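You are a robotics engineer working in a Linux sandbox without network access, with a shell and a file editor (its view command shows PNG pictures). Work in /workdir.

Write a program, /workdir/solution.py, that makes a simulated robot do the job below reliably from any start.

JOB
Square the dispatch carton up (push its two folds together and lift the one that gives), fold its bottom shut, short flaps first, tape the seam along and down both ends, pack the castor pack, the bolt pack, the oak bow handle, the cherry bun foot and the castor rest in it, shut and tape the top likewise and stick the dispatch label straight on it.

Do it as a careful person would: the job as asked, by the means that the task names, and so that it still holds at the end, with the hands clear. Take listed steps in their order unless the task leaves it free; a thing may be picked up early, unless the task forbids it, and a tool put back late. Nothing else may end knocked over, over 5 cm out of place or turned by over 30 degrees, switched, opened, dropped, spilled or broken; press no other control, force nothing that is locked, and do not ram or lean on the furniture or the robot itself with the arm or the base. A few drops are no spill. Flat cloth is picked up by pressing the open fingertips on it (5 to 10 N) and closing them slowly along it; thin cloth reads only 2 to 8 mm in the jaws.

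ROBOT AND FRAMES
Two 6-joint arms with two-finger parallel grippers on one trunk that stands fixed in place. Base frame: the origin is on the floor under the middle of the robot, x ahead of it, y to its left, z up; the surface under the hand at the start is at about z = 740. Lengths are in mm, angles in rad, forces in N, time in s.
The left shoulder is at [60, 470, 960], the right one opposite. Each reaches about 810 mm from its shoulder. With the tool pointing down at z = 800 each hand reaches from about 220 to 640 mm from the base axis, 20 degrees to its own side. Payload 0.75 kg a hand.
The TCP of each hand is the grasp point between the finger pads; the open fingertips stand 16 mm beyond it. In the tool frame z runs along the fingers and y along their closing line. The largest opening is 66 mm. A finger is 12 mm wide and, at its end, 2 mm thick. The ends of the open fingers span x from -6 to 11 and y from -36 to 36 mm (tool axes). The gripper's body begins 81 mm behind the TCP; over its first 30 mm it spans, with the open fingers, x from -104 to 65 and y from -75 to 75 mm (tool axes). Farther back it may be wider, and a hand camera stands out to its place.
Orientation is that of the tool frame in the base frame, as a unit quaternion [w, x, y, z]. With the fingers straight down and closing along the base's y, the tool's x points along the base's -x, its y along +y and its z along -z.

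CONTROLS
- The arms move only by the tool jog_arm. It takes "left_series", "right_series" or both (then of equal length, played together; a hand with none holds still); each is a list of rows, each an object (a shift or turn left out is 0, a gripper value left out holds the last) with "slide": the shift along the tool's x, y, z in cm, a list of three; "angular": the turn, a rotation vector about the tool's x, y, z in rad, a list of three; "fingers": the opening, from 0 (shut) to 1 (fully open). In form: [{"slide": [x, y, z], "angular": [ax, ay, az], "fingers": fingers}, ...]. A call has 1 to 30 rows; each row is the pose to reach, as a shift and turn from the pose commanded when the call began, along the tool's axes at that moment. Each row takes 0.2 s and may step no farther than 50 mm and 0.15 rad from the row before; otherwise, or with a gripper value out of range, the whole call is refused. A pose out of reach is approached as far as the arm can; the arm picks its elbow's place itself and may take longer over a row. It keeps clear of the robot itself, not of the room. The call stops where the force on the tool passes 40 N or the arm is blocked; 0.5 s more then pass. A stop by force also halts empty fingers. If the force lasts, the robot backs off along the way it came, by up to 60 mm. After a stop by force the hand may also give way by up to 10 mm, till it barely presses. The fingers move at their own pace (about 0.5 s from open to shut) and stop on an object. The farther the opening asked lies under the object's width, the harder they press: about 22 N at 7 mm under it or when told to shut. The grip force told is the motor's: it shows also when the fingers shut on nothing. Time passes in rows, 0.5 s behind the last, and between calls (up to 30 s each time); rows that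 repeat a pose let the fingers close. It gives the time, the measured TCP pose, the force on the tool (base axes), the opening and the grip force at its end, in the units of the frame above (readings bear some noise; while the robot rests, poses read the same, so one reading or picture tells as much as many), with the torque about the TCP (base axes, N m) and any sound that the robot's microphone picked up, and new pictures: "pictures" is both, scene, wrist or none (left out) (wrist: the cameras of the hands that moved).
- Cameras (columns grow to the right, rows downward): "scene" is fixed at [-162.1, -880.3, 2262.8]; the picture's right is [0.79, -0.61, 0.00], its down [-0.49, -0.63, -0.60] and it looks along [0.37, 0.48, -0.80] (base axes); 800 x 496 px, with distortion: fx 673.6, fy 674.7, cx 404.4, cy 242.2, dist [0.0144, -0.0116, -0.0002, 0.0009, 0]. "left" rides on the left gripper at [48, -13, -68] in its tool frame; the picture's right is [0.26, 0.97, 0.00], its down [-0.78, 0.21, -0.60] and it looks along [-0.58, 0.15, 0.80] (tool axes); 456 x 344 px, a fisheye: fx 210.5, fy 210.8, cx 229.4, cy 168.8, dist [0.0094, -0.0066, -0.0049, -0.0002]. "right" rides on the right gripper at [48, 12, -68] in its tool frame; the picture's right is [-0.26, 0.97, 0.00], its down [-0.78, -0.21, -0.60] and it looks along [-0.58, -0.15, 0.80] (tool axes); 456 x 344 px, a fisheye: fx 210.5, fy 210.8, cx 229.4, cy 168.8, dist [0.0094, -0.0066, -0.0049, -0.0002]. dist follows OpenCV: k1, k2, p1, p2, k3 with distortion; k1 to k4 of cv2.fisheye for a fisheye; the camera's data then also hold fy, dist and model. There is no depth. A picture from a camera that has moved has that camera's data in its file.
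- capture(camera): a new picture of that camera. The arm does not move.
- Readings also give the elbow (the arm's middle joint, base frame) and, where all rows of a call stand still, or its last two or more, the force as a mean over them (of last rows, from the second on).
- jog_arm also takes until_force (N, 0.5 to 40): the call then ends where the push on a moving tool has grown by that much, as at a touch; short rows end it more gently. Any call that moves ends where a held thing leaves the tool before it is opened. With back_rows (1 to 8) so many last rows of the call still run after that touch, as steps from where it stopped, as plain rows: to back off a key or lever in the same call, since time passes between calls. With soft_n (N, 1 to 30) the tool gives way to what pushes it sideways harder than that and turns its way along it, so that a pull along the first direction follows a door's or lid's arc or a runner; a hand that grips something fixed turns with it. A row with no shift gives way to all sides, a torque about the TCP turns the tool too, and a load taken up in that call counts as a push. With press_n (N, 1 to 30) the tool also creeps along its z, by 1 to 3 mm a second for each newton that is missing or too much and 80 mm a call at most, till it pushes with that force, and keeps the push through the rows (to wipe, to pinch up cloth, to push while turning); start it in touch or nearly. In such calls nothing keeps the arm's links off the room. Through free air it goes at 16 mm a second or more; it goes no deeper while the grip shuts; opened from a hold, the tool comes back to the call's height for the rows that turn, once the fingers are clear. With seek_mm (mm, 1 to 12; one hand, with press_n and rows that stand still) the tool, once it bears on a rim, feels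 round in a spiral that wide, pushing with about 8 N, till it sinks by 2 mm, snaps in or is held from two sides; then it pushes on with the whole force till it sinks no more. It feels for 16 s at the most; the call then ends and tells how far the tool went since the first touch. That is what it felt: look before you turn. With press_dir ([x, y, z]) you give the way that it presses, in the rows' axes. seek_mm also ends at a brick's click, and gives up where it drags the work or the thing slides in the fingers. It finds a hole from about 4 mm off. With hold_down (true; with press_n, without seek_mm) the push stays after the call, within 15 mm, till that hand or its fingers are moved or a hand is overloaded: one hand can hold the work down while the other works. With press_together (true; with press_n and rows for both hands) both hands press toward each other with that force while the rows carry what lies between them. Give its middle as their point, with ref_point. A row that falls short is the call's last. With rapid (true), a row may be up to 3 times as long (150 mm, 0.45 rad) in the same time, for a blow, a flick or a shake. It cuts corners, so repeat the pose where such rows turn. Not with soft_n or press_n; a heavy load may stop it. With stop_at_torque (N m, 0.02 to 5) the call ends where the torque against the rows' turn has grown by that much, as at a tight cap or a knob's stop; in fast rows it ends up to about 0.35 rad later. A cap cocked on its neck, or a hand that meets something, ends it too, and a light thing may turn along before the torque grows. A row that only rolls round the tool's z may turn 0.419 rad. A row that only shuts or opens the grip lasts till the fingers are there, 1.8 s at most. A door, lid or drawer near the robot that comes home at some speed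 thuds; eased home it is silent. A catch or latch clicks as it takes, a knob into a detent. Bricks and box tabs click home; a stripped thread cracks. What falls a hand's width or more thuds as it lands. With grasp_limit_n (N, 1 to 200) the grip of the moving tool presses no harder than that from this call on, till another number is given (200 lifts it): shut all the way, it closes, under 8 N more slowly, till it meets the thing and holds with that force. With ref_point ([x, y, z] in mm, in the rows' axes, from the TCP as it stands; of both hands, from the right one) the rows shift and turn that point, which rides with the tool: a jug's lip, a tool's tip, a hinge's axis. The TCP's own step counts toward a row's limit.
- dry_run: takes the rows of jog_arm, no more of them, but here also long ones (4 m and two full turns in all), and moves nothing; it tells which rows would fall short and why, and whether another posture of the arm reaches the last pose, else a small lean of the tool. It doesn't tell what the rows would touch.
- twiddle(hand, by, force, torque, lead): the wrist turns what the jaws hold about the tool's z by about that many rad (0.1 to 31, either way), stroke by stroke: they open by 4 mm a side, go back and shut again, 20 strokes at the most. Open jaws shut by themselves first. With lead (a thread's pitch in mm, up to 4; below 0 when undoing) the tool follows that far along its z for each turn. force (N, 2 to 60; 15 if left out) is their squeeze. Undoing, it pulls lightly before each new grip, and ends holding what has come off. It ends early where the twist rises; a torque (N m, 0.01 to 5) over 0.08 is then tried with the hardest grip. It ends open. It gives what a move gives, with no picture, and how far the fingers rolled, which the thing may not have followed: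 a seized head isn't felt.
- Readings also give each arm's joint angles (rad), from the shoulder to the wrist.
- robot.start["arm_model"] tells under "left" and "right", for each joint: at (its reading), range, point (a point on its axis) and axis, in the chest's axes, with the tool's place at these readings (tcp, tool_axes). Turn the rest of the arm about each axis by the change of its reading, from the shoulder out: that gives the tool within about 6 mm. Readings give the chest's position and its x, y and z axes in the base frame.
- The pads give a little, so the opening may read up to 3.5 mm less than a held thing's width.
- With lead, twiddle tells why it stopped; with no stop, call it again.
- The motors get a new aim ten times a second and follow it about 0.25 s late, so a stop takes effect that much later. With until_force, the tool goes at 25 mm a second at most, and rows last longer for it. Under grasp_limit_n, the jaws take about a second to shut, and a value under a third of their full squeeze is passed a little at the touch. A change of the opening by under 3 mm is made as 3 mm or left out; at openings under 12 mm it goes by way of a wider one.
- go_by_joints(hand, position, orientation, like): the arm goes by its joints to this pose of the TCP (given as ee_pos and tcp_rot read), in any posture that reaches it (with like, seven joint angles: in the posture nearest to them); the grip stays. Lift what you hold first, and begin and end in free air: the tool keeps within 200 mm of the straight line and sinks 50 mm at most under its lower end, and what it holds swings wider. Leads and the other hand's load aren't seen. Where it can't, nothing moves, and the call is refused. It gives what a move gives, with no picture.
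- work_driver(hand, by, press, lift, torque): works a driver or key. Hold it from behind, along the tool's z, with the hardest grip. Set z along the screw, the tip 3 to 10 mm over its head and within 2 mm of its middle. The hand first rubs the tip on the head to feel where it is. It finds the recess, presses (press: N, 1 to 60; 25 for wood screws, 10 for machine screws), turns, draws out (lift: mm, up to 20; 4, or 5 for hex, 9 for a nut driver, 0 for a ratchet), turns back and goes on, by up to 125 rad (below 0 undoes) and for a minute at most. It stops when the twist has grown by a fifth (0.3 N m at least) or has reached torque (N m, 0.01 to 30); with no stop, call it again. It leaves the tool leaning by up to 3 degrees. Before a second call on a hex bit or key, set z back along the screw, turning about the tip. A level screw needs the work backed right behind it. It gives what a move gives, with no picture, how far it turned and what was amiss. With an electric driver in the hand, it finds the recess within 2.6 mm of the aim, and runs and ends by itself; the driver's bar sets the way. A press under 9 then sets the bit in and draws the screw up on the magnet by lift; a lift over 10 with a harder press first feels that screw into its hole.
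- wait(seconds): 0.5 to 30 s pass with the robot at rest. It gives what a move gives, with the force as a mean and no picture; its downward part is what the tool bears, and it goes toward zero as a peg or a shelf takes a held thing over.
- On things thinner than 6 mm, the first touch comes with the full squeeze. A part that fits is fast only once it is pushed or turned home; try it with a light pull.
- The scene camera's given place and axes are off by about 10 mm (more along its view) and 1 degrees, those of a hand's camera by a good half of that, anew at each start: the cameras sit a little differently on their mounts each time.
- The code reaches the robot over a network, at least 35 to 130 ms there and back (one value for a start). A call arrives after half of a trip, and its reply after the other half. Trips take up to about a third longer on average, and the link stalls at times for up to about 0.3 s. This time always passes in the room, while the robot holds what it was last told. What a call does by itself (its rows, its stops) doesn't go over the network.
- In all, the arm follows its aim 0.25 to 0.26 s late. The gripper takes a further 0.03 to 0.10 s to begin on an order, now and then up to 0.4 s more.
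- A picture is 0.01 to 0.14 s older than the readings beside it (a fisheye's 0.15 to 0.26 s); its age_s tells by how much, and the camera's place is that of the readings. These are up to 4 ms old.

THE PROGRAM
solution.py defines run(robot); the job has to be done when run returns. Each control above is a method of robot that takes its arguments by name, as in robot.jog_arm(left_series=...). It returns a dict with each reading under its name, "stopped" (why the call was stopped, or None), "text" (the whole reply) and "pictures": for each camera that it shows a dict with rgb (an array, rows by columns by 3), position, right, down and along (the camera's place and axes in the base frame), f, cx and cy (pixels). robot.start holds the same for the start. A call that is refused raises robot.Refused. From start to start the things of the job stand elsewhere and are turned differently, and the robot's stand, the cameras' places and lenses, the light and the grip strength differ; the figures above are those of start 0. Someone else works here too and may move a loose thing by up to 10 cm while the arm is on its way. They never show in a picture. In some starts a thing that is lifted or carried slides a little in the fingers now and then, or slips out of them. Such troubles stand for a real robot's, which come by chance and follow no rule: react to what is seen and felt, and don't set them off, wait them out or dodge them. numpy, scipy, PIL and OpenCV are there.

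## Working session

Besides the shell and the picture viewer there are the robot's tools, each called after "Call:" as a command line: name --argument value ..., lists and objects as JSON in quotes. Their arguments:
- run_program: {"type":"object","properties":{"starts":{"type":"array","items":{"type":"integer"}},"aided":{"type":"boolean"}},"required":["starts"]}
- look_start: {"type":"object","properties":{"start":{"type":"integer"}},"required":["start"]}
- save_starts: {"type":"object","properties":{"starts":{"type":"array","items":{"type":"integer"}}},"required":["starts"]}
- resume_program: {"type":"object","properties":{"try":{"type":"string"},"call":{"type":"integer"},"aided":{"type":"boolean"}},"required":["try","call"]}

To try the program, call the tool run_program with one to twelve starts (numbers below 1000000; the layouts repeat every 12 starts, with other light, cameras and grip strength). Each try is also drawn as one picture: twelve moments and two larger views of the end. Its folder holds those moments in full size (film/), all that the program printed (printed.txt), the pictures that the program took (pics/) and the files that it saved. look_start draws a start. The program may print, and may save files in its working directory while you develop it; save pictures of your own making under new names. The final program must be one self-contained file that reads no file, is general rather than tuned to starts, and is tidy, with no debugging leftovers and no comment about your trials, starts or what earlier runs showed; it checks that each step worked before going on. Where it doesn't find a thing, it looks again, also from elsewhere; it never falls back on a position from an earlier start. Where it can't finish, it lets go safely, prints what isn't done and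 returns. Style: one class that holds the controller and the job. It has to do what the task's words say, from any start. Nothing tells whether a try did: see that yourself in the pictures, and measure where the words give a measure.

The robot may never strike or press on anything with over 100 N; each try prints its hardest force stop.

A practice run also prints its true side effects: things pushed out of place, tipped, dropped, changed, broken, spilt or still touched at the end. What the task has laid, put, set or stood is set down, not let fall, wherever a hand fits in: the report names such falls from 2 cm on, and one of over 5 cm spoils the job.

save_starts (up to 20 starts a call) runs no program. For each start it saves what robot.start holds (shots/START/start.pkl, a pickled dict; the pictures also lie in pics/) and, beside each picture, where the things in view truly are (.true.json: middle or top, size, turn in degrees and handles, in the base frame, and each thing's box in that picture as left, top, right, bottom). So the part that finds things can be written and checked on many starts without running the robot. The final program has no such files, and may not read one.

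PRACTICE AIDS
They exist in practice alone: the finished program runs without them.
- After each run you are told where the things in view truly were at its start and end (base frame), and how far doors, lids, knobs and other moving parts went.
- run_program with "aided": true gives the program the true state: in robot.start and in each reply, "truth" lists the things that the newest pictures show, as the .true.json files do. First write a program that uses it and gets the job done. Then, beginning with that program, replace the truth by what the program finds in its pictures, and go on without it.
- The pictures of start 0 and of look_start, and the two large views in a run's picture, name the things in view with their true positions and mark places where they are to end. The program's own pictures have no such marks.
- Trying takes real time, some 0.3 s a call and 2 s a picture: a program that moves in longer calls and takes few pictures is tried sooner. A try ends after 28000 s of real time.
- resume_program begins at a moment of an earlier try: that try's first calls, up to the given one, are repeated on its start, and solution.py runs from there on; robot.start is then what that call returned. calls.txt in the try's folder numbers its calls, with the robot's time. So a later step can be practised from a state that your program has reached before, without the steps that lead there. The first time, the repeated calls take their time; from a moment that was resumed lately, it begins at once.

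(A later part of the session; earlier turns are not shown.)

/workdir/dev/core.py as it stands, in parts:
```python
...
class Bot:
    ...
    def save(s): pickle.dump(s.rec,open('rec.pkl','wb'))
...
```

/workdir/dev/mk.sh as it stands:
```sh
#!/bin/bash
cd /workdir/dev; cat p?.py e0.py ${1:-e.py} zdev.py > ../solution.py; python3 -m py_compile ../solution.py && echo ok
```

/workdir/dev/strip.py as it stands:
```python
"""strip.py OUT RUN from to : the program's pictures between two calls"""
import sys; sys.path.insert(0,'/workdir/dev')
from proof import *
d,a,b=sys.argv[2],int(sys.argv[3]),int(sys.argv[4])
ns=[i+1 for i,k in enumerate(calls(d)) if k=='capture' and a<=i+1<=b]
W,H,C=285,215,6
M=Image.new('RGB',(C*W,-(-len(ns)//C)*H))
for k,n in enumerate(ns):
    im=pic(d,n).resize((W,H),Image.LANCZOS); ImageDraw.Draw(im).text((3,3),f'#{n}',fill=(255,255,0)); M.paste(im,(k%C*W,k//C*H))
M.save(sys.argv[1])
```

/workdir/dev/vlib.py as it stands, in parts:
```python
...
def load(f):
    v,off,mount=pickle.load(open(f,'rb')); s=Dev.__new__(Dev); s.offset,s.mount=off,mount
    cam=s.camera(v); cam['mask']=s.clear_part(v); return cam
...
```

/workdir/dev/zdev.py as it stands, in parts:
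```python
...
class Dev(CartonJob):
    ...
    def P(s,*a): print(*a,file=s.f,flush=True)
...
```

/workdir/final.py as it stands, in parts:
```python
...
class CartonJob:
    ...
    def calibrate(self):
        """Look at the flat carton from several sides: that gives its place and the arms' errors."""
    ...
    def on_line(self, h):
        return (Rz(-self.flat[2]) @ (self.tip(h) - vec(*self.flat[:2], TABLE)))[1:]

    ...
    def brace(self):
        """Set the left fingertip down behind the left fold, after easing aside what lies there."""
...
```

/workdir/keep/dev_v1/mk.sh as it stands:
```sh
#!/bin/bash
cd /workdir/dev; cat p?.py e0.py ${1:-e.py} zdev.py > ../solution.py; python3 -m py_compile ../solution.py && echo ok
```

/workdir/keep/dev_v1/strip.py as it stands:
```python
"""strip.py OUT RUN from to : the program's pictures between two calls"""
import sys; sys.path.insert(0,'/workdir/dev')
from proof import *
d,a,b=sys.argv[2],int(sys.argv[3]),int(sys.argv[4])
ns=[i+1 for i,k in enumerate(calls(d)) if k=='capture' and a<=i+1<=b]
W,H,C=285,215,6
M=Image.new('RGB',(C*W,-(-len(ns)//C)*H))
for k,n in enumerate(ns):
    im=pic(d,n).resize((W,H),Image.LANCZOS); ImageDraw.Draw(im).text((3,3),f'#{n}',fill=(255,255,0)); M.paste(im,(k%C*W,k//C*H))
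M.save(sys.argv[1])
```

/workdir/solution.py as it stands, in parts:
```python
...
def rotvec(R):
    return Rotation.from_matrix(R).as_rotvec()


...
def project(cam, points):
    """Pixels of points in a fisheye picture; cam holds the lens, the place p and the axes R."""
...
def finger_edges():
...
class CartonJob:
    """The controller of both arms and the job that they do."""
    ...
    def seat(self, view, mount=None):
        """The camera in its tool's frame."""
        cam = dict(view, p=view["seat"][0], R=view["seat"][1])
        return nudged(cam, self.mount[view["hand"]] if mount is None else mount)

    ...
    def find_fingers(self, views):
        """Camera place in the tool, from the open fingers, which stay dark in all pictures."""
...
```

```bash
cd /workdir && cmp solution.py keep/final_v3.py; cat dev/p3.py; python3 dev/strip.py /tmp/s.png runs/109_start99 1 91; cat runs/109_start99/calls.txt | tr '\n' ';' | sed 's/ s jog_arm/j/g; s/ s capture/c/g; s/ s go_by_joints/g/g'
```

```text
    # ------------------------------------------------------------ squaring up

    def at_fold(self, y, z, lean, push=(0, 0), opening=0):
        """The right-hand fingertip on the line along which the flat carton is pushed."""
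        C = Rz(self.flat[2])
        tip = vec(-25, y + opening / 2 * cosd(lean), z + opening / 2 * sind(lean))
        return at_tip(vec(*self.flat[:2], TABLE) + C @ tip, C @ Rx(lean) @ DOWN, opening, C @ vec(0, *push))

    def on_line(self, h):
        return (Rz(-self.flat[2]) @ (self.tip(h) - vec(*self.flat[:2], TABLE)))[1:]

    def look_for_flat(self, angles):
        for back, high in ((110, 1100), (60, 1060), (150, 1140)):
            middle = vec(*self.flat[:2], TABLE) - 60 * Rz(self.flat[2]) @ Y
            eyes = {h: vec(middle[0] - back, middle[1] + 190 * SIDE[h], high) for h in HANDS}
            cams = self.peek(middle, eyes)
            flat, share = max((self.locate(cams, flat_solids, np.r_[self.flat[:3], angle], TAN, 120, 24)
                               for angle in angles), key=lambda found: found[1])
            self.P('   flat', flat, share)
            if share > 0.65:
                self.flat = flat
                return
        raise Trouble("the carton was not found")

    def make_room(self):
        """Rake the flat carton's right end nearer where the tape roll is in the right hand's way,
        or where that arm would be too soft to push."""
        h, roll = "right", gun_solids(self.find_gun())[0].mean(0)
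        for _ in range(3):
            C, origin = Rz(self.flat[2]), vec(*self.flat[:2], TABLE)
            x, y, _ = C.T @ (roll - origin)
            far = max((82 - x) * (np.hypot(x + 25, min(0, y + 365)) < 66),
                      55 * (self.give(h, self.at_fold(-290, 8, 20), C @ Y) > 3))
            self.P('   roll', x, y, far)
            if not far:
                return
            R = leaning(self.flat[2] + 10, 22)
            ways = [at_tip(origin + C @ vec(along, -245, up), R, 0, (0, 0, -push)) for along, up, push in (
                (160, 110, 0), (160, 20, 0), (160, 2, 0), (155, 2, 2), (160 - far, 2, 2), (170 - far, 8, 0),
                (170 - far, 110, 0))]
            self.swing({h: ways})
            self.move({h: ways[1:]}, step=15)
            self.look_for_flat([2])

    def brace(self):
        """Set the left fingertip down behind the left fold, after easing aside what lies there."""
        at, high = self.at_fold, 100 + WIDTH * sind(self.flat[3])
        for _ in range(3):
            self.swing({"left": [at(135, 100, -8), at(128, 0, -30)], "right": [at(-303, high, 20)]}, hold=1)
            flat, share = self.locate([self.sight(h) for h in HANDS], flat_solids, self.flat, TAN, 30, 0)
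            self.P('   hover', flat - self.flat, share)
            if share > 0.3 and norm(flat[:2] - self.flat[:2]) < 14:
                break
            self.look_for_flat([self.flat[3]])
        if self.flat[3] < 8:
            self.move({"left": [at(112, 50, 12), at(112, 16, 12), at(138, 14, 12), at(142, 6, 12), at(172, 6, 12)],
                       "right": [at(-301, 20, 20)]}, step=20)
        self.move({"left": [at(134, 8, -14)]}, step=20)
        self.move({"left": [at(130, 4, -20), at(128, 2, -30), at(128, 0, -30, (0, -4))]}, step=8)
        if self.on_line("left")[1] > 6:
            raise Trouble("the left fingertip did not come down on the table")

    def break_folds(self, force, height):
        """Push the two folds together and lift the right one."""
        at = self.at_fold
        self.move({"right": [at(-300, 4, 20), at(-300, 2, 20), at(-300, 0, 20, (0, -4))]}, step=8)
        stop, low = self.on_line("left"), self.on_line("right")[1] + height
        self.P('   table', self.on_line("left"), self.on_line("right"))
        self.move({"left": [at(*stop, -30, (0, -0.7 * force))], "right": [at(-300, low, 20)]}, step=10)
        fold = stop[0] - 413
        left, right = (min(share * force, 60 / self.give(h, self.goal[h], Rz(self.flat[2]) @ Y))
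                       for h, share in zip(HANDS, (0.8, 1)))
        self.move({"left": [at(*stop, -30, (-left, -0.7 * force))],
                   "right": [at(fold, low, 20), at(fold, low, 20, (right, 0)),
                             at(fold + 2, 25, 16, (right, 1)), at(fold + 5, 45, 2, (right, 1))]}, step=8)
        self.show('lift'); self.P('   ', self.on_line("left"), self.on_line("right"))
        if self.on_line("left")[0] - self.on_line("right")[0] < 390 or self.on_line("right")[1] < 30:
            raise Trouble("the folds did not give")
        self.flat[:2] += Rz(self.flat[2])[:2, 1] * (self.on_line("left")[0] - 123)

        def raised(angle, push, lean):
            return at(-125 - WIDTH * cosd(angle), 7 + WIDTH * sind(angle), lean, (push, 0))

        self.move({"left": [at(123, stop[1], -30, (-8, -9))],
                   "right": [raised(25, 11, 15), raised(40, 9, 25)]}, step=15)
        self.show('40'); self.P('   ', self.on_line("left"), self.on_line("right"))
        if not 360 < self.on_line("left")[0] - self.on_line("right")[0] < 388:
            raise Trouble("the fold did not come up")
        self.move({"left": [at(123, stop[1], -30, (-6, -8))], "right": [raised(55, 3, 30)]}, step=15)
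        self.move({"left": [at(123, stop[1], -30, (-2, -4))],
                   "right": [raised(40, 2, 25), raised(20, 0, 15), at(-305, 70, 12), at(-305, 100, 12)]}, step=20)
        self.flat[3] = 15

    def bend_folds(self):
        """Hook the raised fold and take it over the top and well past square, for it springs back."""
        at, lean, first = self.at_fold, 12, self.flat[3] - 3
        low = self.on_line("left")[1]

        def hook(angle, push=(0, 0), slid=0, up=0, back=0):
            angle = max(angle, first)
            tipped = np.interp(angle, [110, 160], [lean, 0])
            hang = FULL_OPEN * sind(tipped)
            y = -LENGTH / 2 - WIDTH * cosd(angle) - BOARD * min(1, 1 / np.tan(np.radians(angle / 2)))
            y += hang * (np.tan(np.radians(tipped)) - np.tan(np.radians(max(0, angle - 90))))
            return at(y + slid - back, 7 + WIDTH * sind(angle) - hang + up, tipped, push, FULL_OPEN)

        shift = max(range(0, -171, -10), key=lambda slid: -abs(self.flat[1] + slid + 70) / 1000 + min(
            self.posture("left", [at(123 + slid, 0, -42)])[0], self.posture("right", [hook(133, slid=slid)])[0]))
        self.move({"right": [hook(0, up=60, back=15), hook(0, back=15), hook(0)]}, step=20)
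        self.move({"left": [at(123, low, -30, (-6, -6))],
                   "right": [hook(13, (8, 0)), hook(20, (8, 0)), hook(40, (7, 0)), hook(55, (6, -1))]}, step=15)
        self.show('hook55')
        self.move({"left": [at(123, low + 4, -30, (-4, 0))], "right": [hook(58, (4, -3))]}, step=8)
        slides = [(62, 0.4 * shift), (70, 0.8 * shift), (80, 0.95 * shift), (90, shift)]
        self.move({"left": [at(123 + slid, low + 4, -30 if angle < 75 else -42, (-4, 0)) for angle, slid in slides],
                   "right": [hook(angle, (4, -3), slid) for angle, slid in slides]}, step=15)
        self.move({"right": [hook(90, (2, -8), shift)]}, step=15)
        self.show('90')
        self.move({"left": [at(150 + shift, 30, -42), at(210 + shift, 100, -42), at(200, 150, -30)]})
        self.move({"right": [hook(angle, (0, -5), shift) for angle in np.linspace(90, 133, 6)]}, step=20)
        self.show('133')
        self.call("wait", seconds=15)
        self.move({"right": [hook(angle, (0, -2), shift) for angle in (125, 115, 105, 97)]
                   + [hook(95, slid=shift, up=40, back=15), hook(95, slid=shift - 60, up=70)]}, step=25)
        self.flat[:2] += Rz(self.flat[2])[:2, 1] * shift

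    def square_up(self):
        self.flat = np.r_[self.calibrate(), 2]
        self.make_room()
        for force, height in ((20, 8), (23, 6), (23, 10), (21, 7), (23, 8)):
            try:
                self.brace()
                if self.flat[3] < 8:
                    self.break_folds(force, height)
                self.bend_folds()
                self.box, self.roll = self.flat[:3] + (0, 0, 90), 90
                self.find_box()
                if abs(self.rack) < 12:
                    return
            except Trouble as trouble:
                self.break_off(trouble)
            self.roll = None
            self.look_for_flat((2, 16, 45, 75))
        raise Trouble("the carton did not stay square")
1 0.9g;2 1.8g;3 5.8j;4 5.8c;5 5.8c;6 9.4j;7 9.5c;8 9.5c;9 12.5j;10 12.6c;11 12.6c;12 15.4j;13 15.4c;14 15.5c;15 18.2j;16 18.3c;17 18.3c;18 21.3j;19 21.3c;20 21.4c;21 24.8j;22 24.8c;23 24.9c;24 31.7j;25 31.8c;26 35.8j;27 35.9c;28 35.9c;29 39.0j;30 40.4j;31 42.3j;32 46.5j;33 47.3g;34 48.0g;35 50.6j;36 50.7c;37 50.7c;38 54.0j;39 54.0c;40 54.1c;41 57.1j;42 58.5j;43 60.4j;44 64.6j;45 65.3g;46 66.1g;47 68.7j;48 68.7c;49 68.8c;50 72.0j;51 72.0c;52 72.1c;53 75.2j;54 76.5j;55 78.5j;56 82.6j;57 83.4g;58 84.2g;59 86.9j;60 87.0c;61 87.0c;62 90.2j;63 90.3c;64 90.3c;65 93.4j;66 94.7j;67 96.7j;68 100.9j;69 101.7g;70 102.4g;71 105.2j;72 105.2c;73 105.3c;74 108.6j;75 108.6c;76 108.7c;77 111.7j;78 113.1j;79 117.3j;80 118.0g;81 118.8g;82 121.3j;83 121.3c;84 121.4c;85 123.4j;86 124.2g;87 125.0g;88 126.1j;89 127.1j;90 127.8g;91 128.6g;
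```

View /workdir/runs/109_start99/film.png

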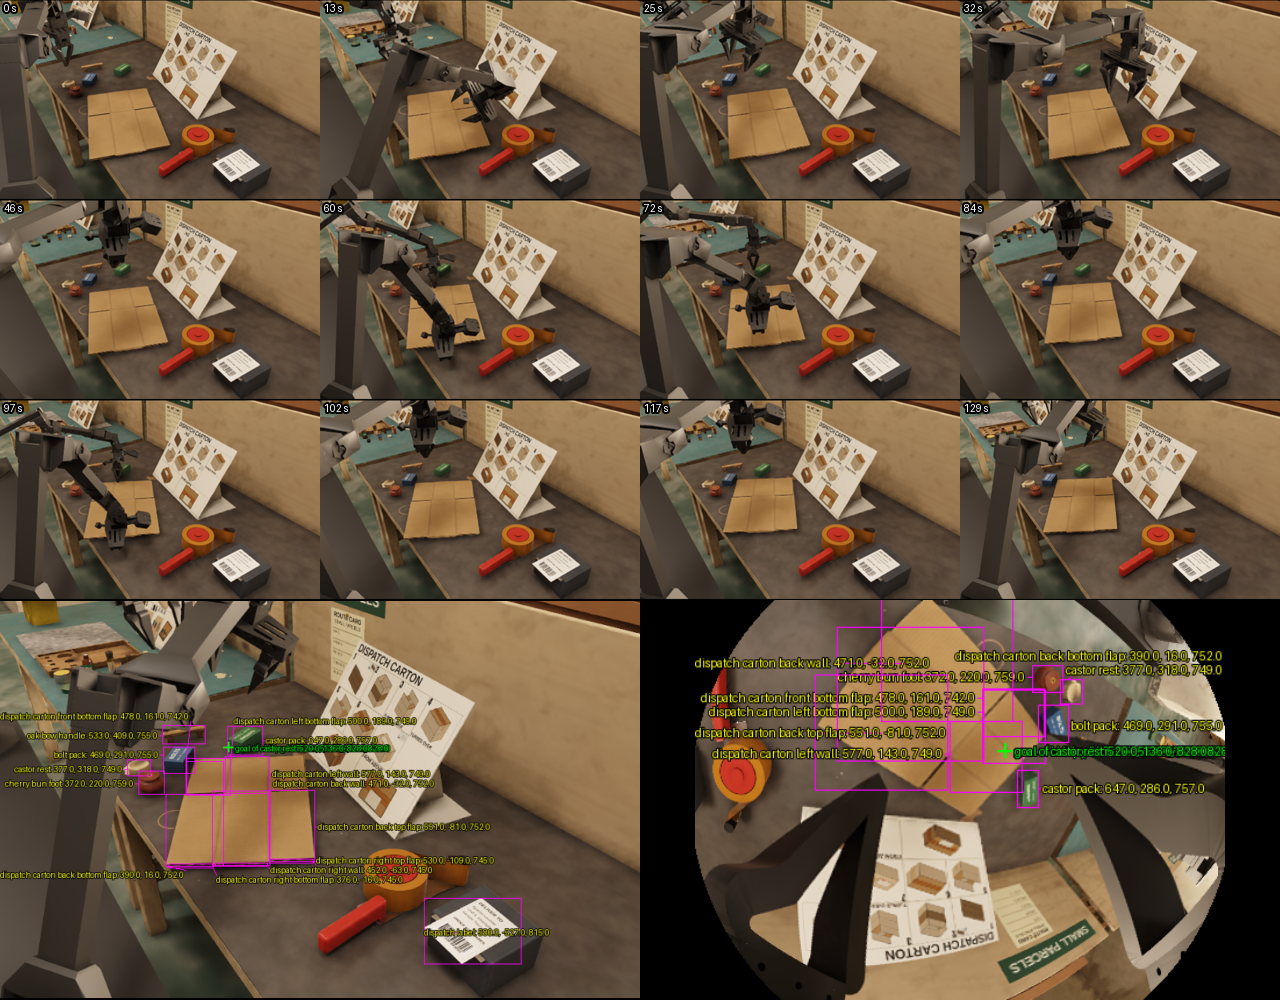

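View /tmp/s.png

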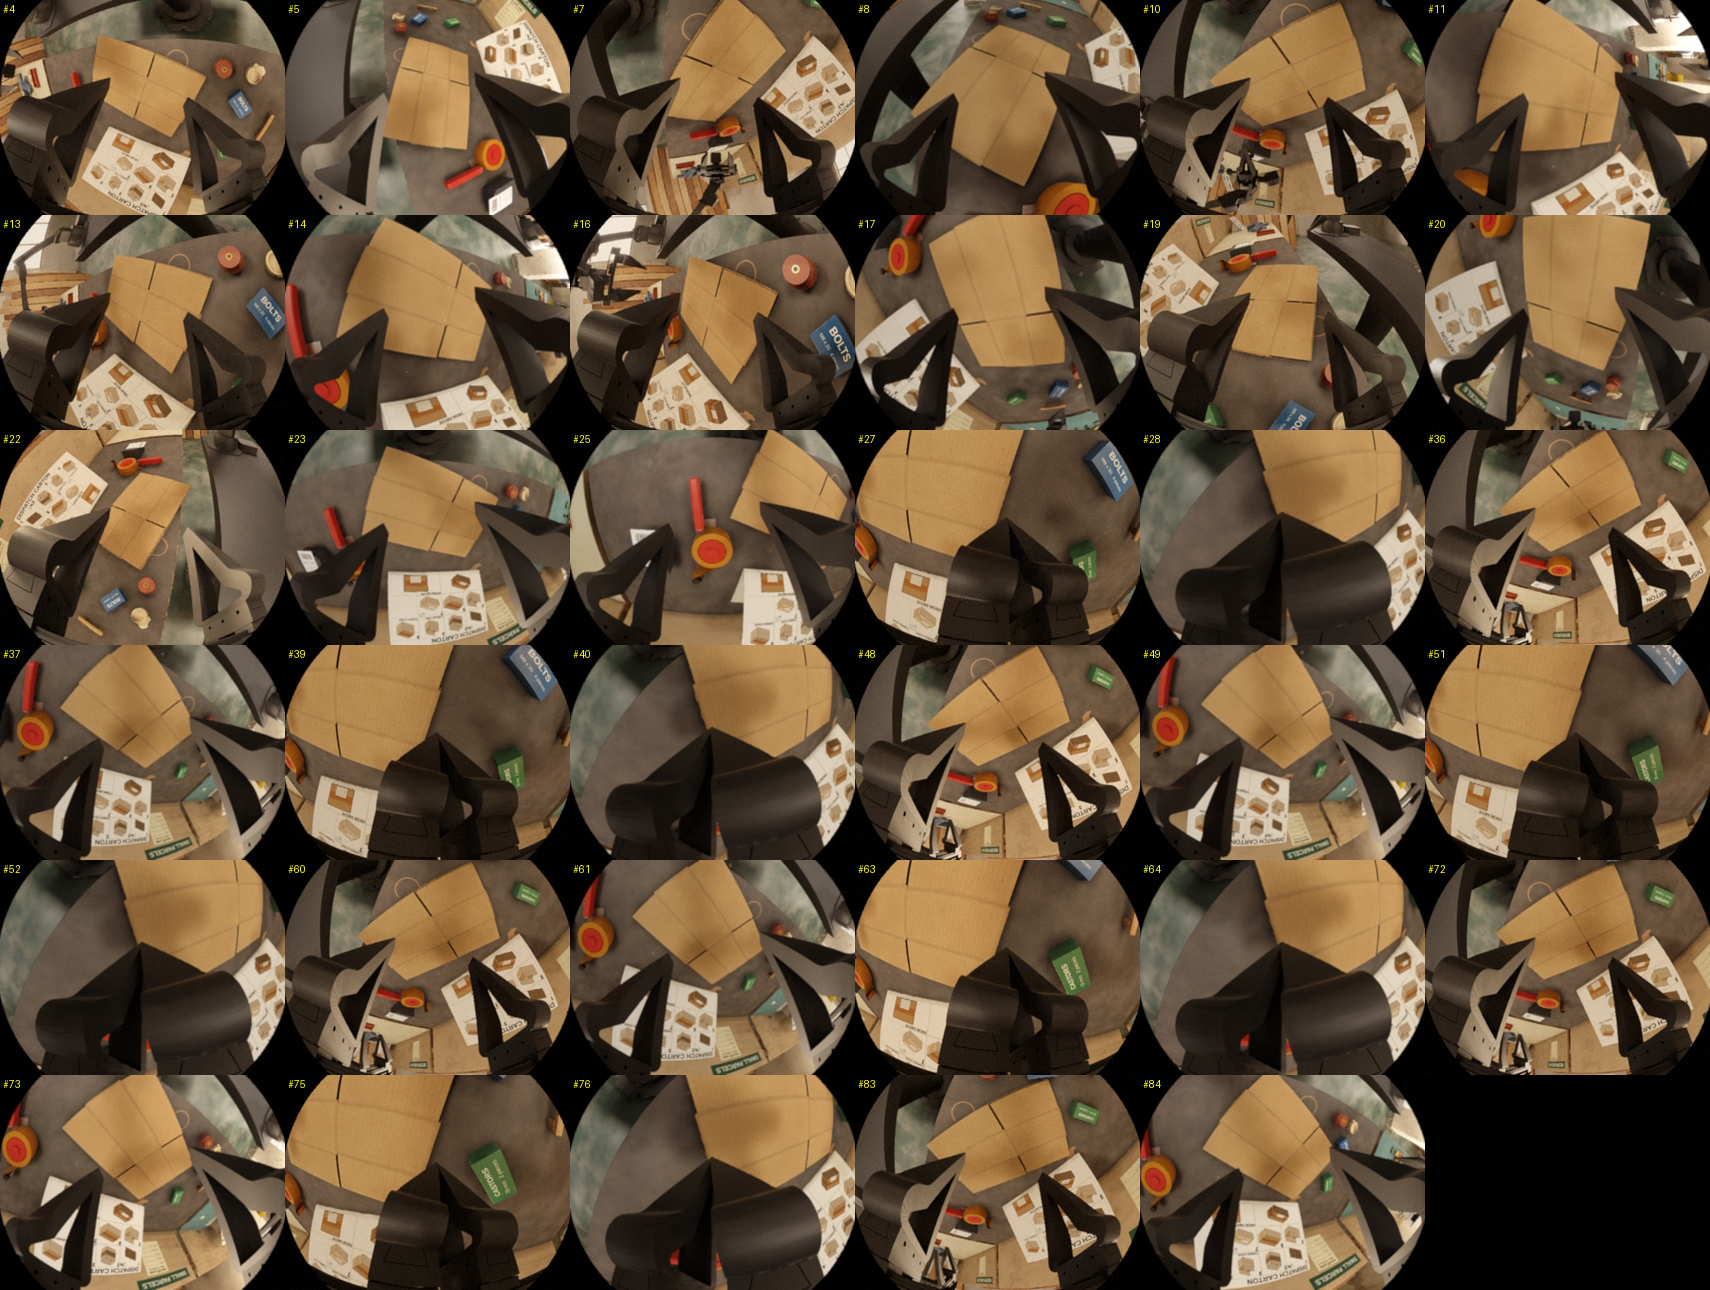

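```bash
cd /workdir && sed -n 1,135p dev/p2.py; for d in runs/09[0-9]_* runs/10[0-4]_*; do [ -f $d/log.txt ] && grep -H -m1 "   table" $d/log.txt; done | sed 's/runs\///; s/\/log.txt://; s/   table//' | tr '\n' ';'
```

```text
    def seat(self, view, mount=None):
        """The camera in its tool's frame."""
        cam = dict(view, p=view["seat"][0], R=view["seat"][1])
        return nudged(cam, self.mount[view["hand"]] if mount is None else mount)

    def camera(self, view, offset=None, mount=None):
        """The camera in the base frame."""
        h = view["hand"]
        p, R = forward(h, view["q"] + (self.offset[h] if offset is None else offset))[:2]
        cam = self.seat(view, mount)
        return dict(cam, p=p + R @ cam["p"], R=R @ cam["R"])

    def clear_part(self, view):
        """The part of a picture that is inside the lens circle and not behind the fingers."""
        return lens_circle(view) * ~fill(self.seat(view), finger_solids(view["opening"]), 3)

    # ------------------------------------------------------------ calibration

    def find_fingers(self, views):
        """Camera place in the tool, from the open fingers, which stay dark in all pictures."""
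        image = -gaussian_filter(np.max([v["rgb"][..., 0] for v in views], 0).astype(float), 0.6)
        cam, (P, T, N), mask = self.seat(views[0], np.zeros(6)), finger_edges(), np.ones_like(image)
        shifts = grid(*[np.arange(-16, 16.1, 2)] * 3)
        best = shifts[contrast(cam, image, mask, P[::3] - shifts[:, None], T[::3], N[::3], 3).argmax()]
        return resect(nudged(cam, np.r_[best, 0, 0, 0]), image, mask, (P, T, N), (6, 4, 2),
                      vec(5, 5, 5, 10, 10, 10))

    def find_flat(self, view):
        """Rough x, y and turn of the flat carton anywhere on the table."""
        cam, image, mask = self.camera(view), tinted(view["rgb"], TAN), self.clear_part(view)
        image = gaussian_filter(np.clip(image, 0, 110), 3)
        spots = grid(np.arange(250, 650, 12), np.arange(-200, 280, 12), [TABLE])
        best = []
        for turn in range(-48, 49, 6):
            P, T, N = placed([a[::3] for a in flat_edges()], 0, Rz(turn))
            score = contrast(cam, image, mask, P + spots[:, None], T, N, 6)
            best.append((score.max(), *spots[score.argmax()][:2], turn))
        return vec(*max(best)[1:])

    def sight_flat(self, view, flat):
        """The camera's pose as the flat carton shows it, in the carton's frame."""
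        cam, image, mask = self.camera(view), tinted(view["rgb"], TAN), self.clear_part(view)
        C = Rz(flat[2])
        cam.update(p=C.T @ (cam["p"] - vec(*flat[:2], TABLE)), R=C.T @ cam["R"])
        P, T, N = (a[::2] for a in flat_edges())
        turns = grid(*[np.arange(-175, 176, 35)] * 3)
        turned = np.einsum("kji,nj->kni", Rotation.from_rotvec(turns / 1000).as_matrix(), P - cam["p"])
        score = contrast(cam, gaussian_filter(np.clip(image, 0, 110), 2), mask, turned + cam["p"], T, N, 5)
        return max((resect(nudged(cam, np.r_[0, 0, 0, turns[k]]), image, mask, flat_edges(),
                           (12, 8, 4, 3), vec(15, 15, 15, 50, 50, 50)) for k in np.argsort(-score)[:3]),
                   key=lambda sight: sight[2])

    def adjust(self, fingers, sights, flat):
        """Joint zeros, camera mounts and the carton's place that suit all sightings best."""
        def whiten(information, spread):
            covariance = np.linalg.inv(information + 1e-6 * np.eye(6)) + np.diag(spread ** 2)
            return np.linalg.inv(np.linalg.cholesky(covariance))

        def miss(cam, seen, p=0, C=np.eye(3)):
            return np.r_[C.T @ (cam["p"] - p) - seen["p"], rotvec(C.T @ cam["R"] @ seen["R"].T) * 1000]

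        tips = {h: whiten(fingers[h][1], vec(0.7, 0.7, 0.7, 4, 4, 4)) for h in HANDS}
        weights = [whiten(sight[1], vec(2, 2, 2, 5, 5, 5)) for sight in sights]
        spread = np.tile(np.r_[np.radians([1.5, 1.2, 1.2, 3, 3, 3]) * 1000, 5, 5, 5, 10, 10, 10], 2)

        def errors(x):
            own = dict(zip(HANDS, x[:24].reshape(2, 2, 6)))
            out = [x[:24] / spread, (x[24:] - flat) / 500]
            out += [tips[h] @ miss(self.seat(fingers[h][0], own[h][1]), fingers[h][0]) for h in HANDS]
            for (seen, _, _), weight in zip(sights, weights):
                zeros, mount = own[seen["hand"]]
                out.append(weight @ miss(self.camera(seen, zeros / 1000, mount), seen,
                                        vec(*x[24:26], TABLE), Rz(x[26])))
            return np.concatenate(out)

        start = np.concatenate([np.r_[self.offset[h] * 1000, self.mount[h]] for h in HANDS] + [flat])
        fit = least_squares(errors, start, loss="soft_l1", f_scale=2, max_nfev=8, diff_step=None)
        for h, (zeros, mount) in zip(HANDS, fit.x[:24].reshape(2, 2, 6)):
            self.offset[h], self.mount[h] = zeros / 1000, mount
        return fit.x[24:], np.abs(fit.fun[39:]).reshape(-1, 6).max(1)

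    def calibrate_from(self, views):
        fingers = {h: self.find_fingers([v for v in views if v["hand"] == h]) for h in HANDS}
        flat, _ = self.adjust(fingers, [], np.zeros(3))
        flat, sights, misfit = self.find_flat(views[0]), [], [np.inf]
        for view in views:
            sight = self.sight_flat(view, flat)
            if sight[2] > 0.6:
                sights.append(sight)
                flat, misfit = self.adjust(fingers, sights, flat)
        if any(sum(s[0]["hand"] == h for s in sights) < 3 for h in HANDS) or np.median(misfit) > 3:
            return None
        return flat

    def calibrate(self):
        """Look at the flat carton from several sides: that gives its place and the arms' errors."""
        for h in HANDS:
            with suppress(Trouble):
                self.jump(h, self.posture(h, [(self.pose(h)[0] + 30 * Z, DOWN)])[1])
        target = vec(440, -40, TABLE)
        for higher in (0, 25, -20):
            views = []
            for pair in zip(VIEWS, VIEWS[::-1]):
                self.swing({h: [self.view_pose(h, target, vec(x, y * SIDE[h], z + higher), head * SIDE[h])]
                            for h, (x, y, z, head) in zip(HANDS, pair)}, hold=1)
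                views += [self.look(h) for h in HANDS]
                if len(views) == 2:
                    flat = self.find_flat(views[0])
                    target[:2] = np.clip(flat[:2] - 85 * Rz(flat[2])[:2, 1], (360, -100), (520, 10))
            flat = self.calibrate_from(views)
            if flat is not None:
                return flat
        raise Trouble("the flat carton was not found")


    # ------------------------------------------------------------ looking

    def sight(self, h):
        view = self.look(h)
        return dict(self.camera(view), mask=self.clear_part(view))

    def peek(self, target, eyes, up=15):
        """Pictures of a target from each hand's eye point, or from as near to it as the arm gets."""
        def merit(h, way):
            room = gap(way[0] + HAND_OUTLINE @ way[1].T, self.box, self.bulk)
            return self.posture(h, [way])[0] - 0.1 * way[1][2, 2] + min(0, room - 40) / 50

        def pose(h):
            for nearer in range(0, 121, 30):
                eye = eyes[h] + nearer * unit((shoulder(h) - eyes[h]) * (1, 1, 0))
                way = max((self.view_pose(h, target, eye, head, up) for head in range(-135, 136, 15)),
                          key=lambda way: merit(h, way))
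                if self.posture(h, [way])[2] > 0:
                    break
            return way
092_start48 [128.5   0.9] [-301.7    1.4];092_start49 [129.2   0.8] [-301.8   -0.1];092_start50 [128.2   1.3] [-302.1    1.8];092_start51 [128.4  -0.8] [-302.7    0.7];092_start52 [128.1   1. ] [-302.1    1.6];092_start53 [128.6   0.4] [-301.     0.4];092_start54 [128.6   0.8] [-300.3    2.1];092_start55 [128.9   0.3] [-301.6   -0.2];092_start56 [128.1   1.7] [-301.7    0.8];092_start57 [128.1   1.3] [-301.5    1.8];092_start58 [128.4   0. ] [-301.4    1. ];092_start59 [128.4   0.1] [-301.2    1.8];097_start60 [128.9  -0. ] [-301.6    1.1];097_start61 [129.5   0.5] [-301.7    0. ];097_start62 [129.    1.2] [-302.7    2.4];097_start63 [128.3  -1.5] [-302.1    0.5];097_start64 [128.4   0.1] [-302.    1.];097_start65 [128.7  -0.1] [-300.7    0.6];097_start66 [128.    1.4] [-301.7    2.5];097_start67 [129.7   1.2] [-300.7   -0.2];097_start68 [128.    1.2] [-301.1    0.5];097_start69 [128.3   1.3] [-301.5    2.1];097_start70 [128.7   0.8] [-301.6    1.5];097_start71 [129.3   0.3] [-302.1    1.7];104_start75 [128.7  -0.4] [-301.9    0. ];104_start76 [127.5   0.4] [-302.2    0.7];104_start78 [127.9   0.1] [-301.2    1.8];
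```

```bash
cd /workdir && cat > dev/e_cal.py <<'E'
def exp(s):
    s.flat = np.r_[s.calibrate(), 2]
    s.P('mount', s.mount)
    s.brace()
    s.P('table', s.on_line('left'))
E
sh dev/mk.sh e_cal.py; grep -n "def resect" -A42 dev/p0.py; grep -n "def contrast" -A14 dev/p0.py; grep -n "def nudged" -A6 dev/p0.py;  grep -n "def edge_points" -A14 dev/p0.py
```

```text
ok
233:def resect(cam, image, mask, model, reaches, spread):
234-    """Camera pose that lays a model's edges on the picture, its information matrix, and the
235-    share of the edge points in view that agree."""
236-    P, T, N = model
237-    x = np.zeros(6)
238-    for reach in reaches:
239-        U, n, ok, seen = find_edges(nudged(cam, x), image, mask, P, T, N, reach)
240-        fit = least_squares(
241-            lambda x: np.r_[((project(nudged(cam, x), P[ok]) - U[ok]) * n[ok]).sum(1), x / spread * reach / 6],
242-            x, loss="cauchy", f_scale=reach / 5, max_nfev=15)
243-        x = fit.x
244-    J = fit.jac[:-6]
245-    return nudged(cam, x), J.T @ J, np.sum(np.abs(fit.fun[:-6]) < 1) / max(seen.sum(), 40)
246-
247-
248-def tinted(rgb, tint, blur=0.6):
249-    """A picture's channels mixed so that one colour stands out."""
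250-    return gaussian_filter(rgb @ vec(*tint), blur)
251-
252-
253-def outline(cam, solids, spacing):
254-    """Points on the silhouette of convex solids: the weights that mix the solids' corners into
255-    them, their directions and their outward normals."""
256-    def seen(points):
257-        local = (points - cam["p"]) @ facing
258-        return local[:, :2] / np.maximum(local[:, 2:], 1)
259-
260-    corners, first, hulls, rows = np.vstack(solids), 0, [], []
261-    facing = axes(corners.mean(0) - cam["p"], cam["R"][:, 1])
262-    for solid in solids:
263-        hull = first + cv2.convexHull(seen(solid).astype(np.float32), returnPoints=False)[:, 0]
264-        first += len(solid)
265-        ring = seen(corners[hull])
266-        out = (np.roll(ring, -1, 0) - ring) @ [[0, -1], [1, 0]]
267-        out /= np.linalg.norm(out, axis=1, keepdims=True) + 1e-9
268-        hulls.append((out, (out * ring).sum(1)))
269-        ahead = spacing / 2
270-        for a, b, normal in zip(hull, np.roll(hull, -1), out):
271-            length = norm(corners[b] - corners[a])
272-            marks = np.arange(ahead, length, spacing)
273-            rows += [(a, b, mark / length, *normal) for mark in marks]
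274-            ahead += len(marks) * spacing - length
275-    rows = np.array(rows)
226:def contrast(cam, image, mask, P, T, N, step):
227-    """Mean fall of the image across edge points; P may hold many guesses at once."""
228-    u, n = edge_normals(cam, P, T, N)
229-    a, b = u - step * n, u + step * n
230-    return ((sample(image, a) - sample(image, b)) * sample(mask, a, 0) * sample(mask, b, 0)).mean(-1)
231-
232-
233-def resect(cam, image, mask, model, reaches, spread):
234-    """Camera pose that lays a model's edges on the picture, its information matrix, and the
235-    share of the edge points in view that agree."""
236-    P, T, N = model
237-    x = np.zeros(6)
238-    for reach in reaches:
239-        U, n, ok, seen = find_edges(nudged(cam, x), image, mask, P, T, N, reach)
240-        fit = least_squares(
217:def nudged(cam, x):
218-    """The camera shifted by x[:3] mm and turned by x[3:] mrad."""
219-    return dict(cam, p=cam["p"] + x[:3], R=rot(x[3:] / 1000) @ cam["R"])
220-
221-
222-def grid(*ranges):
223-    return np.stack(np.meshgrid(*ranges, indexing="ij"), -1).reshape(-1, len(ranges))
170:def edge_points(edges, spacing):
171-    """Points, directions and outward normals along edges (from, to, outward)."""
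172-    rows = []
173-    for a, b, out in edges:
174-        n = max(2, round(norm(b - a) / spacing))
175-        rows += [(a + (b - a) * (k + 0.5) / n, unit(b - a), out) for k in range(n)]
176-    return tuple(np.array(rows).transpose(1, 0, 2))
177-
178-
179-def edge_normals(cam, P, T, N):
180-    u = project(cam, P)
181-    t = project(cam, P + T) - u
182-    n = np.stack([-t[..., 1], t[..., 0]], -1) / (np.linalg.norm(t, axis=-1, keepdims=True) + 1e-9)
183-    return u, n * np.sign(((project(cam, P + N) - u) * n).sum(-1, keepdims=True))
184-
```

Call:
run_program --starts '[99]' --aided true

```text
start 99: the program ran to its end; ended at 41 s after 29 calls; force stops 0; side effects: spares carton left is still touched; picture: runs/110_start99/film.png
truly, at the start (base frame, mm): castor pack middle [647.0, 286.0, 757.0], turned -155.0 degrees; dispatch carton inside top [449.0, 32.0, 828.0], turned -111.0 degrees; bolt pack middle [469.0, 291.0, 755.0], turned 47.0 degrees; oak bow handle middle [533.0, 409.0, 755.0], turned 169.0 degrees; cherry bun foot middle [372.0, 220.0, 759.0], turned -95.0 degrees; castor rest middle [377.0, 318.0, 749.0], turned 26.0 degrees; dispatch label middle [580.0, -527.0, 815.0], turned -94.0 degrees; dispatch carton back bottom flap middle [342.0, -108.0, 752.0], turned to 0.0 degrees (shut 90.0, open 0.0); dispatch carton right bottom flap middle [333.0, -143.0, 745.0], turned to -0.0 degrees (shut 90.0, open 0.0); dispatch carton front bottom flap middle [403.0, 50.0, 742.0], turned to 0.0 degrees (shut 90.0, open 0.0); dispatch carton left bottom flap middle [420.0, 81.0, 749.0], turned to 0.0 degrees (shut 90.0, open 0.0); dispatch carton back wall middle [429.0, -142.0, 752.0], turned to 178.0 degrees (shut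 90.0, open 0.0); dispatch carton right wall middle [416.0, -175.0, 745.0], turned to 2.0 degrees (shut 90.0, open 0.0); dispatch carton left wall middle [503.0, 49.0, 749.0], turned to 2.0 degrees (shut 90.0, open 0.0); dispatch carton back top flap middle [517.0, -176.0, 752.0], turned to 0.0 degrees (shut 90.0, open 0.0); dispatch carton right top flap middle [500.0, -208.0, 745.0], turned to -0.0 degrees (shut 90.0, open 0.0)
truly, at the end (base frame, mm): castor pack middle [647.0, 286.0, 757.0], turned -155.0 degrees; dispatch carton inside top [462.0, 48.0, 828.0], turned -113.0 degrees; bolt pack middle [469.0, 291.0, 755.0], turned 47.0 degrees; oak bow handle middle [533.0, 409.0, 755.0], turned 169.0 degrees; cherry bun foot middle [372.0, 220.0, 759.0], turned -95.0 degrees; castor rest middle [377.0, 318.0, 749.0], turned 26.0 degrees; dispatch label middle [580.0, -527.0, 815.0], turned -94.0 degrees; dispatch carton left wall middle [517.0, 63.0, 748.0], turned to 2.0 degrees (shut 90.0, open 0.0); dispatch carton left bottom flap middle [434.0, 98.0, 748.0], turned to 0.0 degrees (shut 90.0, open 0.0); dispatch carton right wall middle [424.0, -158.0, 745.0], turned to 2.0 degrees (shut 90.0, open 0.0); dispatch carton front bottom flap middle [417.0, 67.0, 742.0], turned to 0.1 degrees (shut 90.0, open 0.0); dispatch carton left top flap middle [600.0, 29.0, 748.0], turned to 0.0 degrees (shut 90.0, open 0.0); dispatch carton right bottom flap middle [342.0, -124.0, 745.0], turned to -0.0 degrees (shut 90.0, open 0.0); dispatch carton back wall middle [438.0, -126.0, 752.0], turned to 178.0 degrees (shut 90.0, open 0.0); dispatch carton front top flap middle [590.0, -5.0, 742.0], turned to 0.1 degrees (shut 90.0, open 0.0); dispatch carton right top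 flap middle [508.0, -193.0, 745.0], turned to -0.0 degrees (shut 90.0, open 0.0)
truly, parts that move: dispatch carton back bottom flap turns from 90 (shut) to 0 (open) degrees: 0 at the start, 0 to 0 on the way, 0 at the end; dispatch carton right bottom flap turns from 90 (shut) to 0 (open) degrees: -0 at the start, -0 to -0 on the way, -0 at the end; dispatch carton front bottom flap turns from 90 (shut) to 0 (open) degrees: 0 at the start, 0 to 0.1 on the way, 0.1 at the end; dispatch carton left bottom flap turns from 90 (shut) to 0 (open) degrees: 0 at the start, 0 to 0 on the way, 0 at the end; dispatch carton back wall turns from 90 (shut) to 0 (open) degrees: 178 at the start, 178 to 178 on the way, 178 at the end; dispatch carton right wall turns from 90 (shut) to 0 (open) degrees: 2 at the start, 2 to 2 on the way, 2 at the end; dispatch carton left wall turns from 90 (shut) to 0 (open) degrees: 2 at the start, 2 to 2 on the way, 2 at the end; dispatch carton back top flap turns from 90 (shut) to 0 (open) degrees: 0 at the start, 0 to 0 on the way, 0 at the end
```

```bash
cd /workdir && cp keep/final_v3.py solution.py; cat runs/110_start99/log.txt | cut -c1-300; grep -h '^cal' runs/*_start{51,63,75}/log.txt; cat > dev/tfing.py <<'E'
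import sys,glob,pickle,numpy as np,importlib.util
from PIL import Image, ImageDraw
sp=importlib.util.spec_from_file_location('S',sys.argv[1]); S=importlib.util.module_from_spec(sp); sp.loader.exec_module(S)
np.set_printoptions(precision=1,suppress=True,linewidth=200)
j=S.CartonJob.__new__(S.CartonJob)
ims=[]
for d in sys.argv[2:]:
    V=[pickle.load(open(f,'rb'))[0] for f in sorted(glob.glob(d+'/views/*.pkl'))[:14]]
    for h in S.HANDS:
        v=[x for x in V if x['hand']==h]
        cam,info,share=j.find_fingers(v)
        print(d,h,'seat',v[0]['seat'][0],'->',cam['p']-v[0]['seat'][0],S.rotvec(cam['R']@v[0]['seat'][1].T)*1000,'%.2f'%share,'f %.0f'%v[0]['f'],'op %.1f'%v[0]['opening'])
        im=Image.fromarray(np.max([x['rgb'] for x in v],0)).resize((912,688),Image.LANCZOS); D=ImageDraw.Draw(im)
        for c,col in ((cam,(255,0,0)),(j.seat(v[0],np.zeros(6)),(0,120,255))):
            for u in S.project(c,S.finger_edges()[0])*2+.5: D.ellipse([u[0]-1.5,u[1]-1.5,u[0]+1.5,u[1]+1.5],fill=col)
        ims.append(im)
M=Image.new('RGB',(1824,688*(len(ims[:4])//2)))
for k,im in enumerate(ims[:4]): M.paste(im,(k%2*912,k//2*688))
M.save('/tmp/f.png')
E
python3 dev/tfing.py keep/final_v3.py runs/110_start99
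```

```text
cal [493.    6.6 -21.3] [ 1.3 -0.9  0.1 -3.6 -0.5 -2. ] [ 0.3 -0.3  0.9 -3.  -1.1 -0.9]
mount {'left': array([ -1.3,  -3.6,   6.4,   5.1,   1.3, -18.3]), 'right': array([-2.7,  0.4,  3.6,  2.4, 13.1, -1.3])}
   hover [ 3.1 12.4  5.2 -3.4] 0.5663265306122449
Traceback run:2073 exp:1956 brace:1056 Trouble('the left fingertip did not come down on the table')
real 56 s, sim 41 s
cal [490.6  14.9 -21.3] [ 1.5  0.4 -0.2 -3.4 -1.1 -2. ] [ 1.1 -0.   0.3 -2.9 -0.9  0. ]
cal [490.9  14.1 -21.3] [ 1.5  0.4 -0.2 -3.2 -1.1 -1.9] [ 1.  -0.2  0.6 -2.8 -1.2 -0.5]
cal [490.4  13.9 -21.3] [ 1.5  0.4 -0.3 -3.4 -0.9 -1.7] [ 1.2  0.   0.3 -3.1 -0.9  0.1]
runs/110_start99 left seat [ 47.5 -13.1 -67.3] -> [-1.4 -1.5  7.5] [53.5 29.5 -2. ] 0.69 f 210 op 66.0
runs/110_start99 right seat [ 47.9  11.2 -68.7] -> [-3.6 -3.2  2.3] [-25.   26.5 -19.5] 0.89 f 210 op 66.0
```

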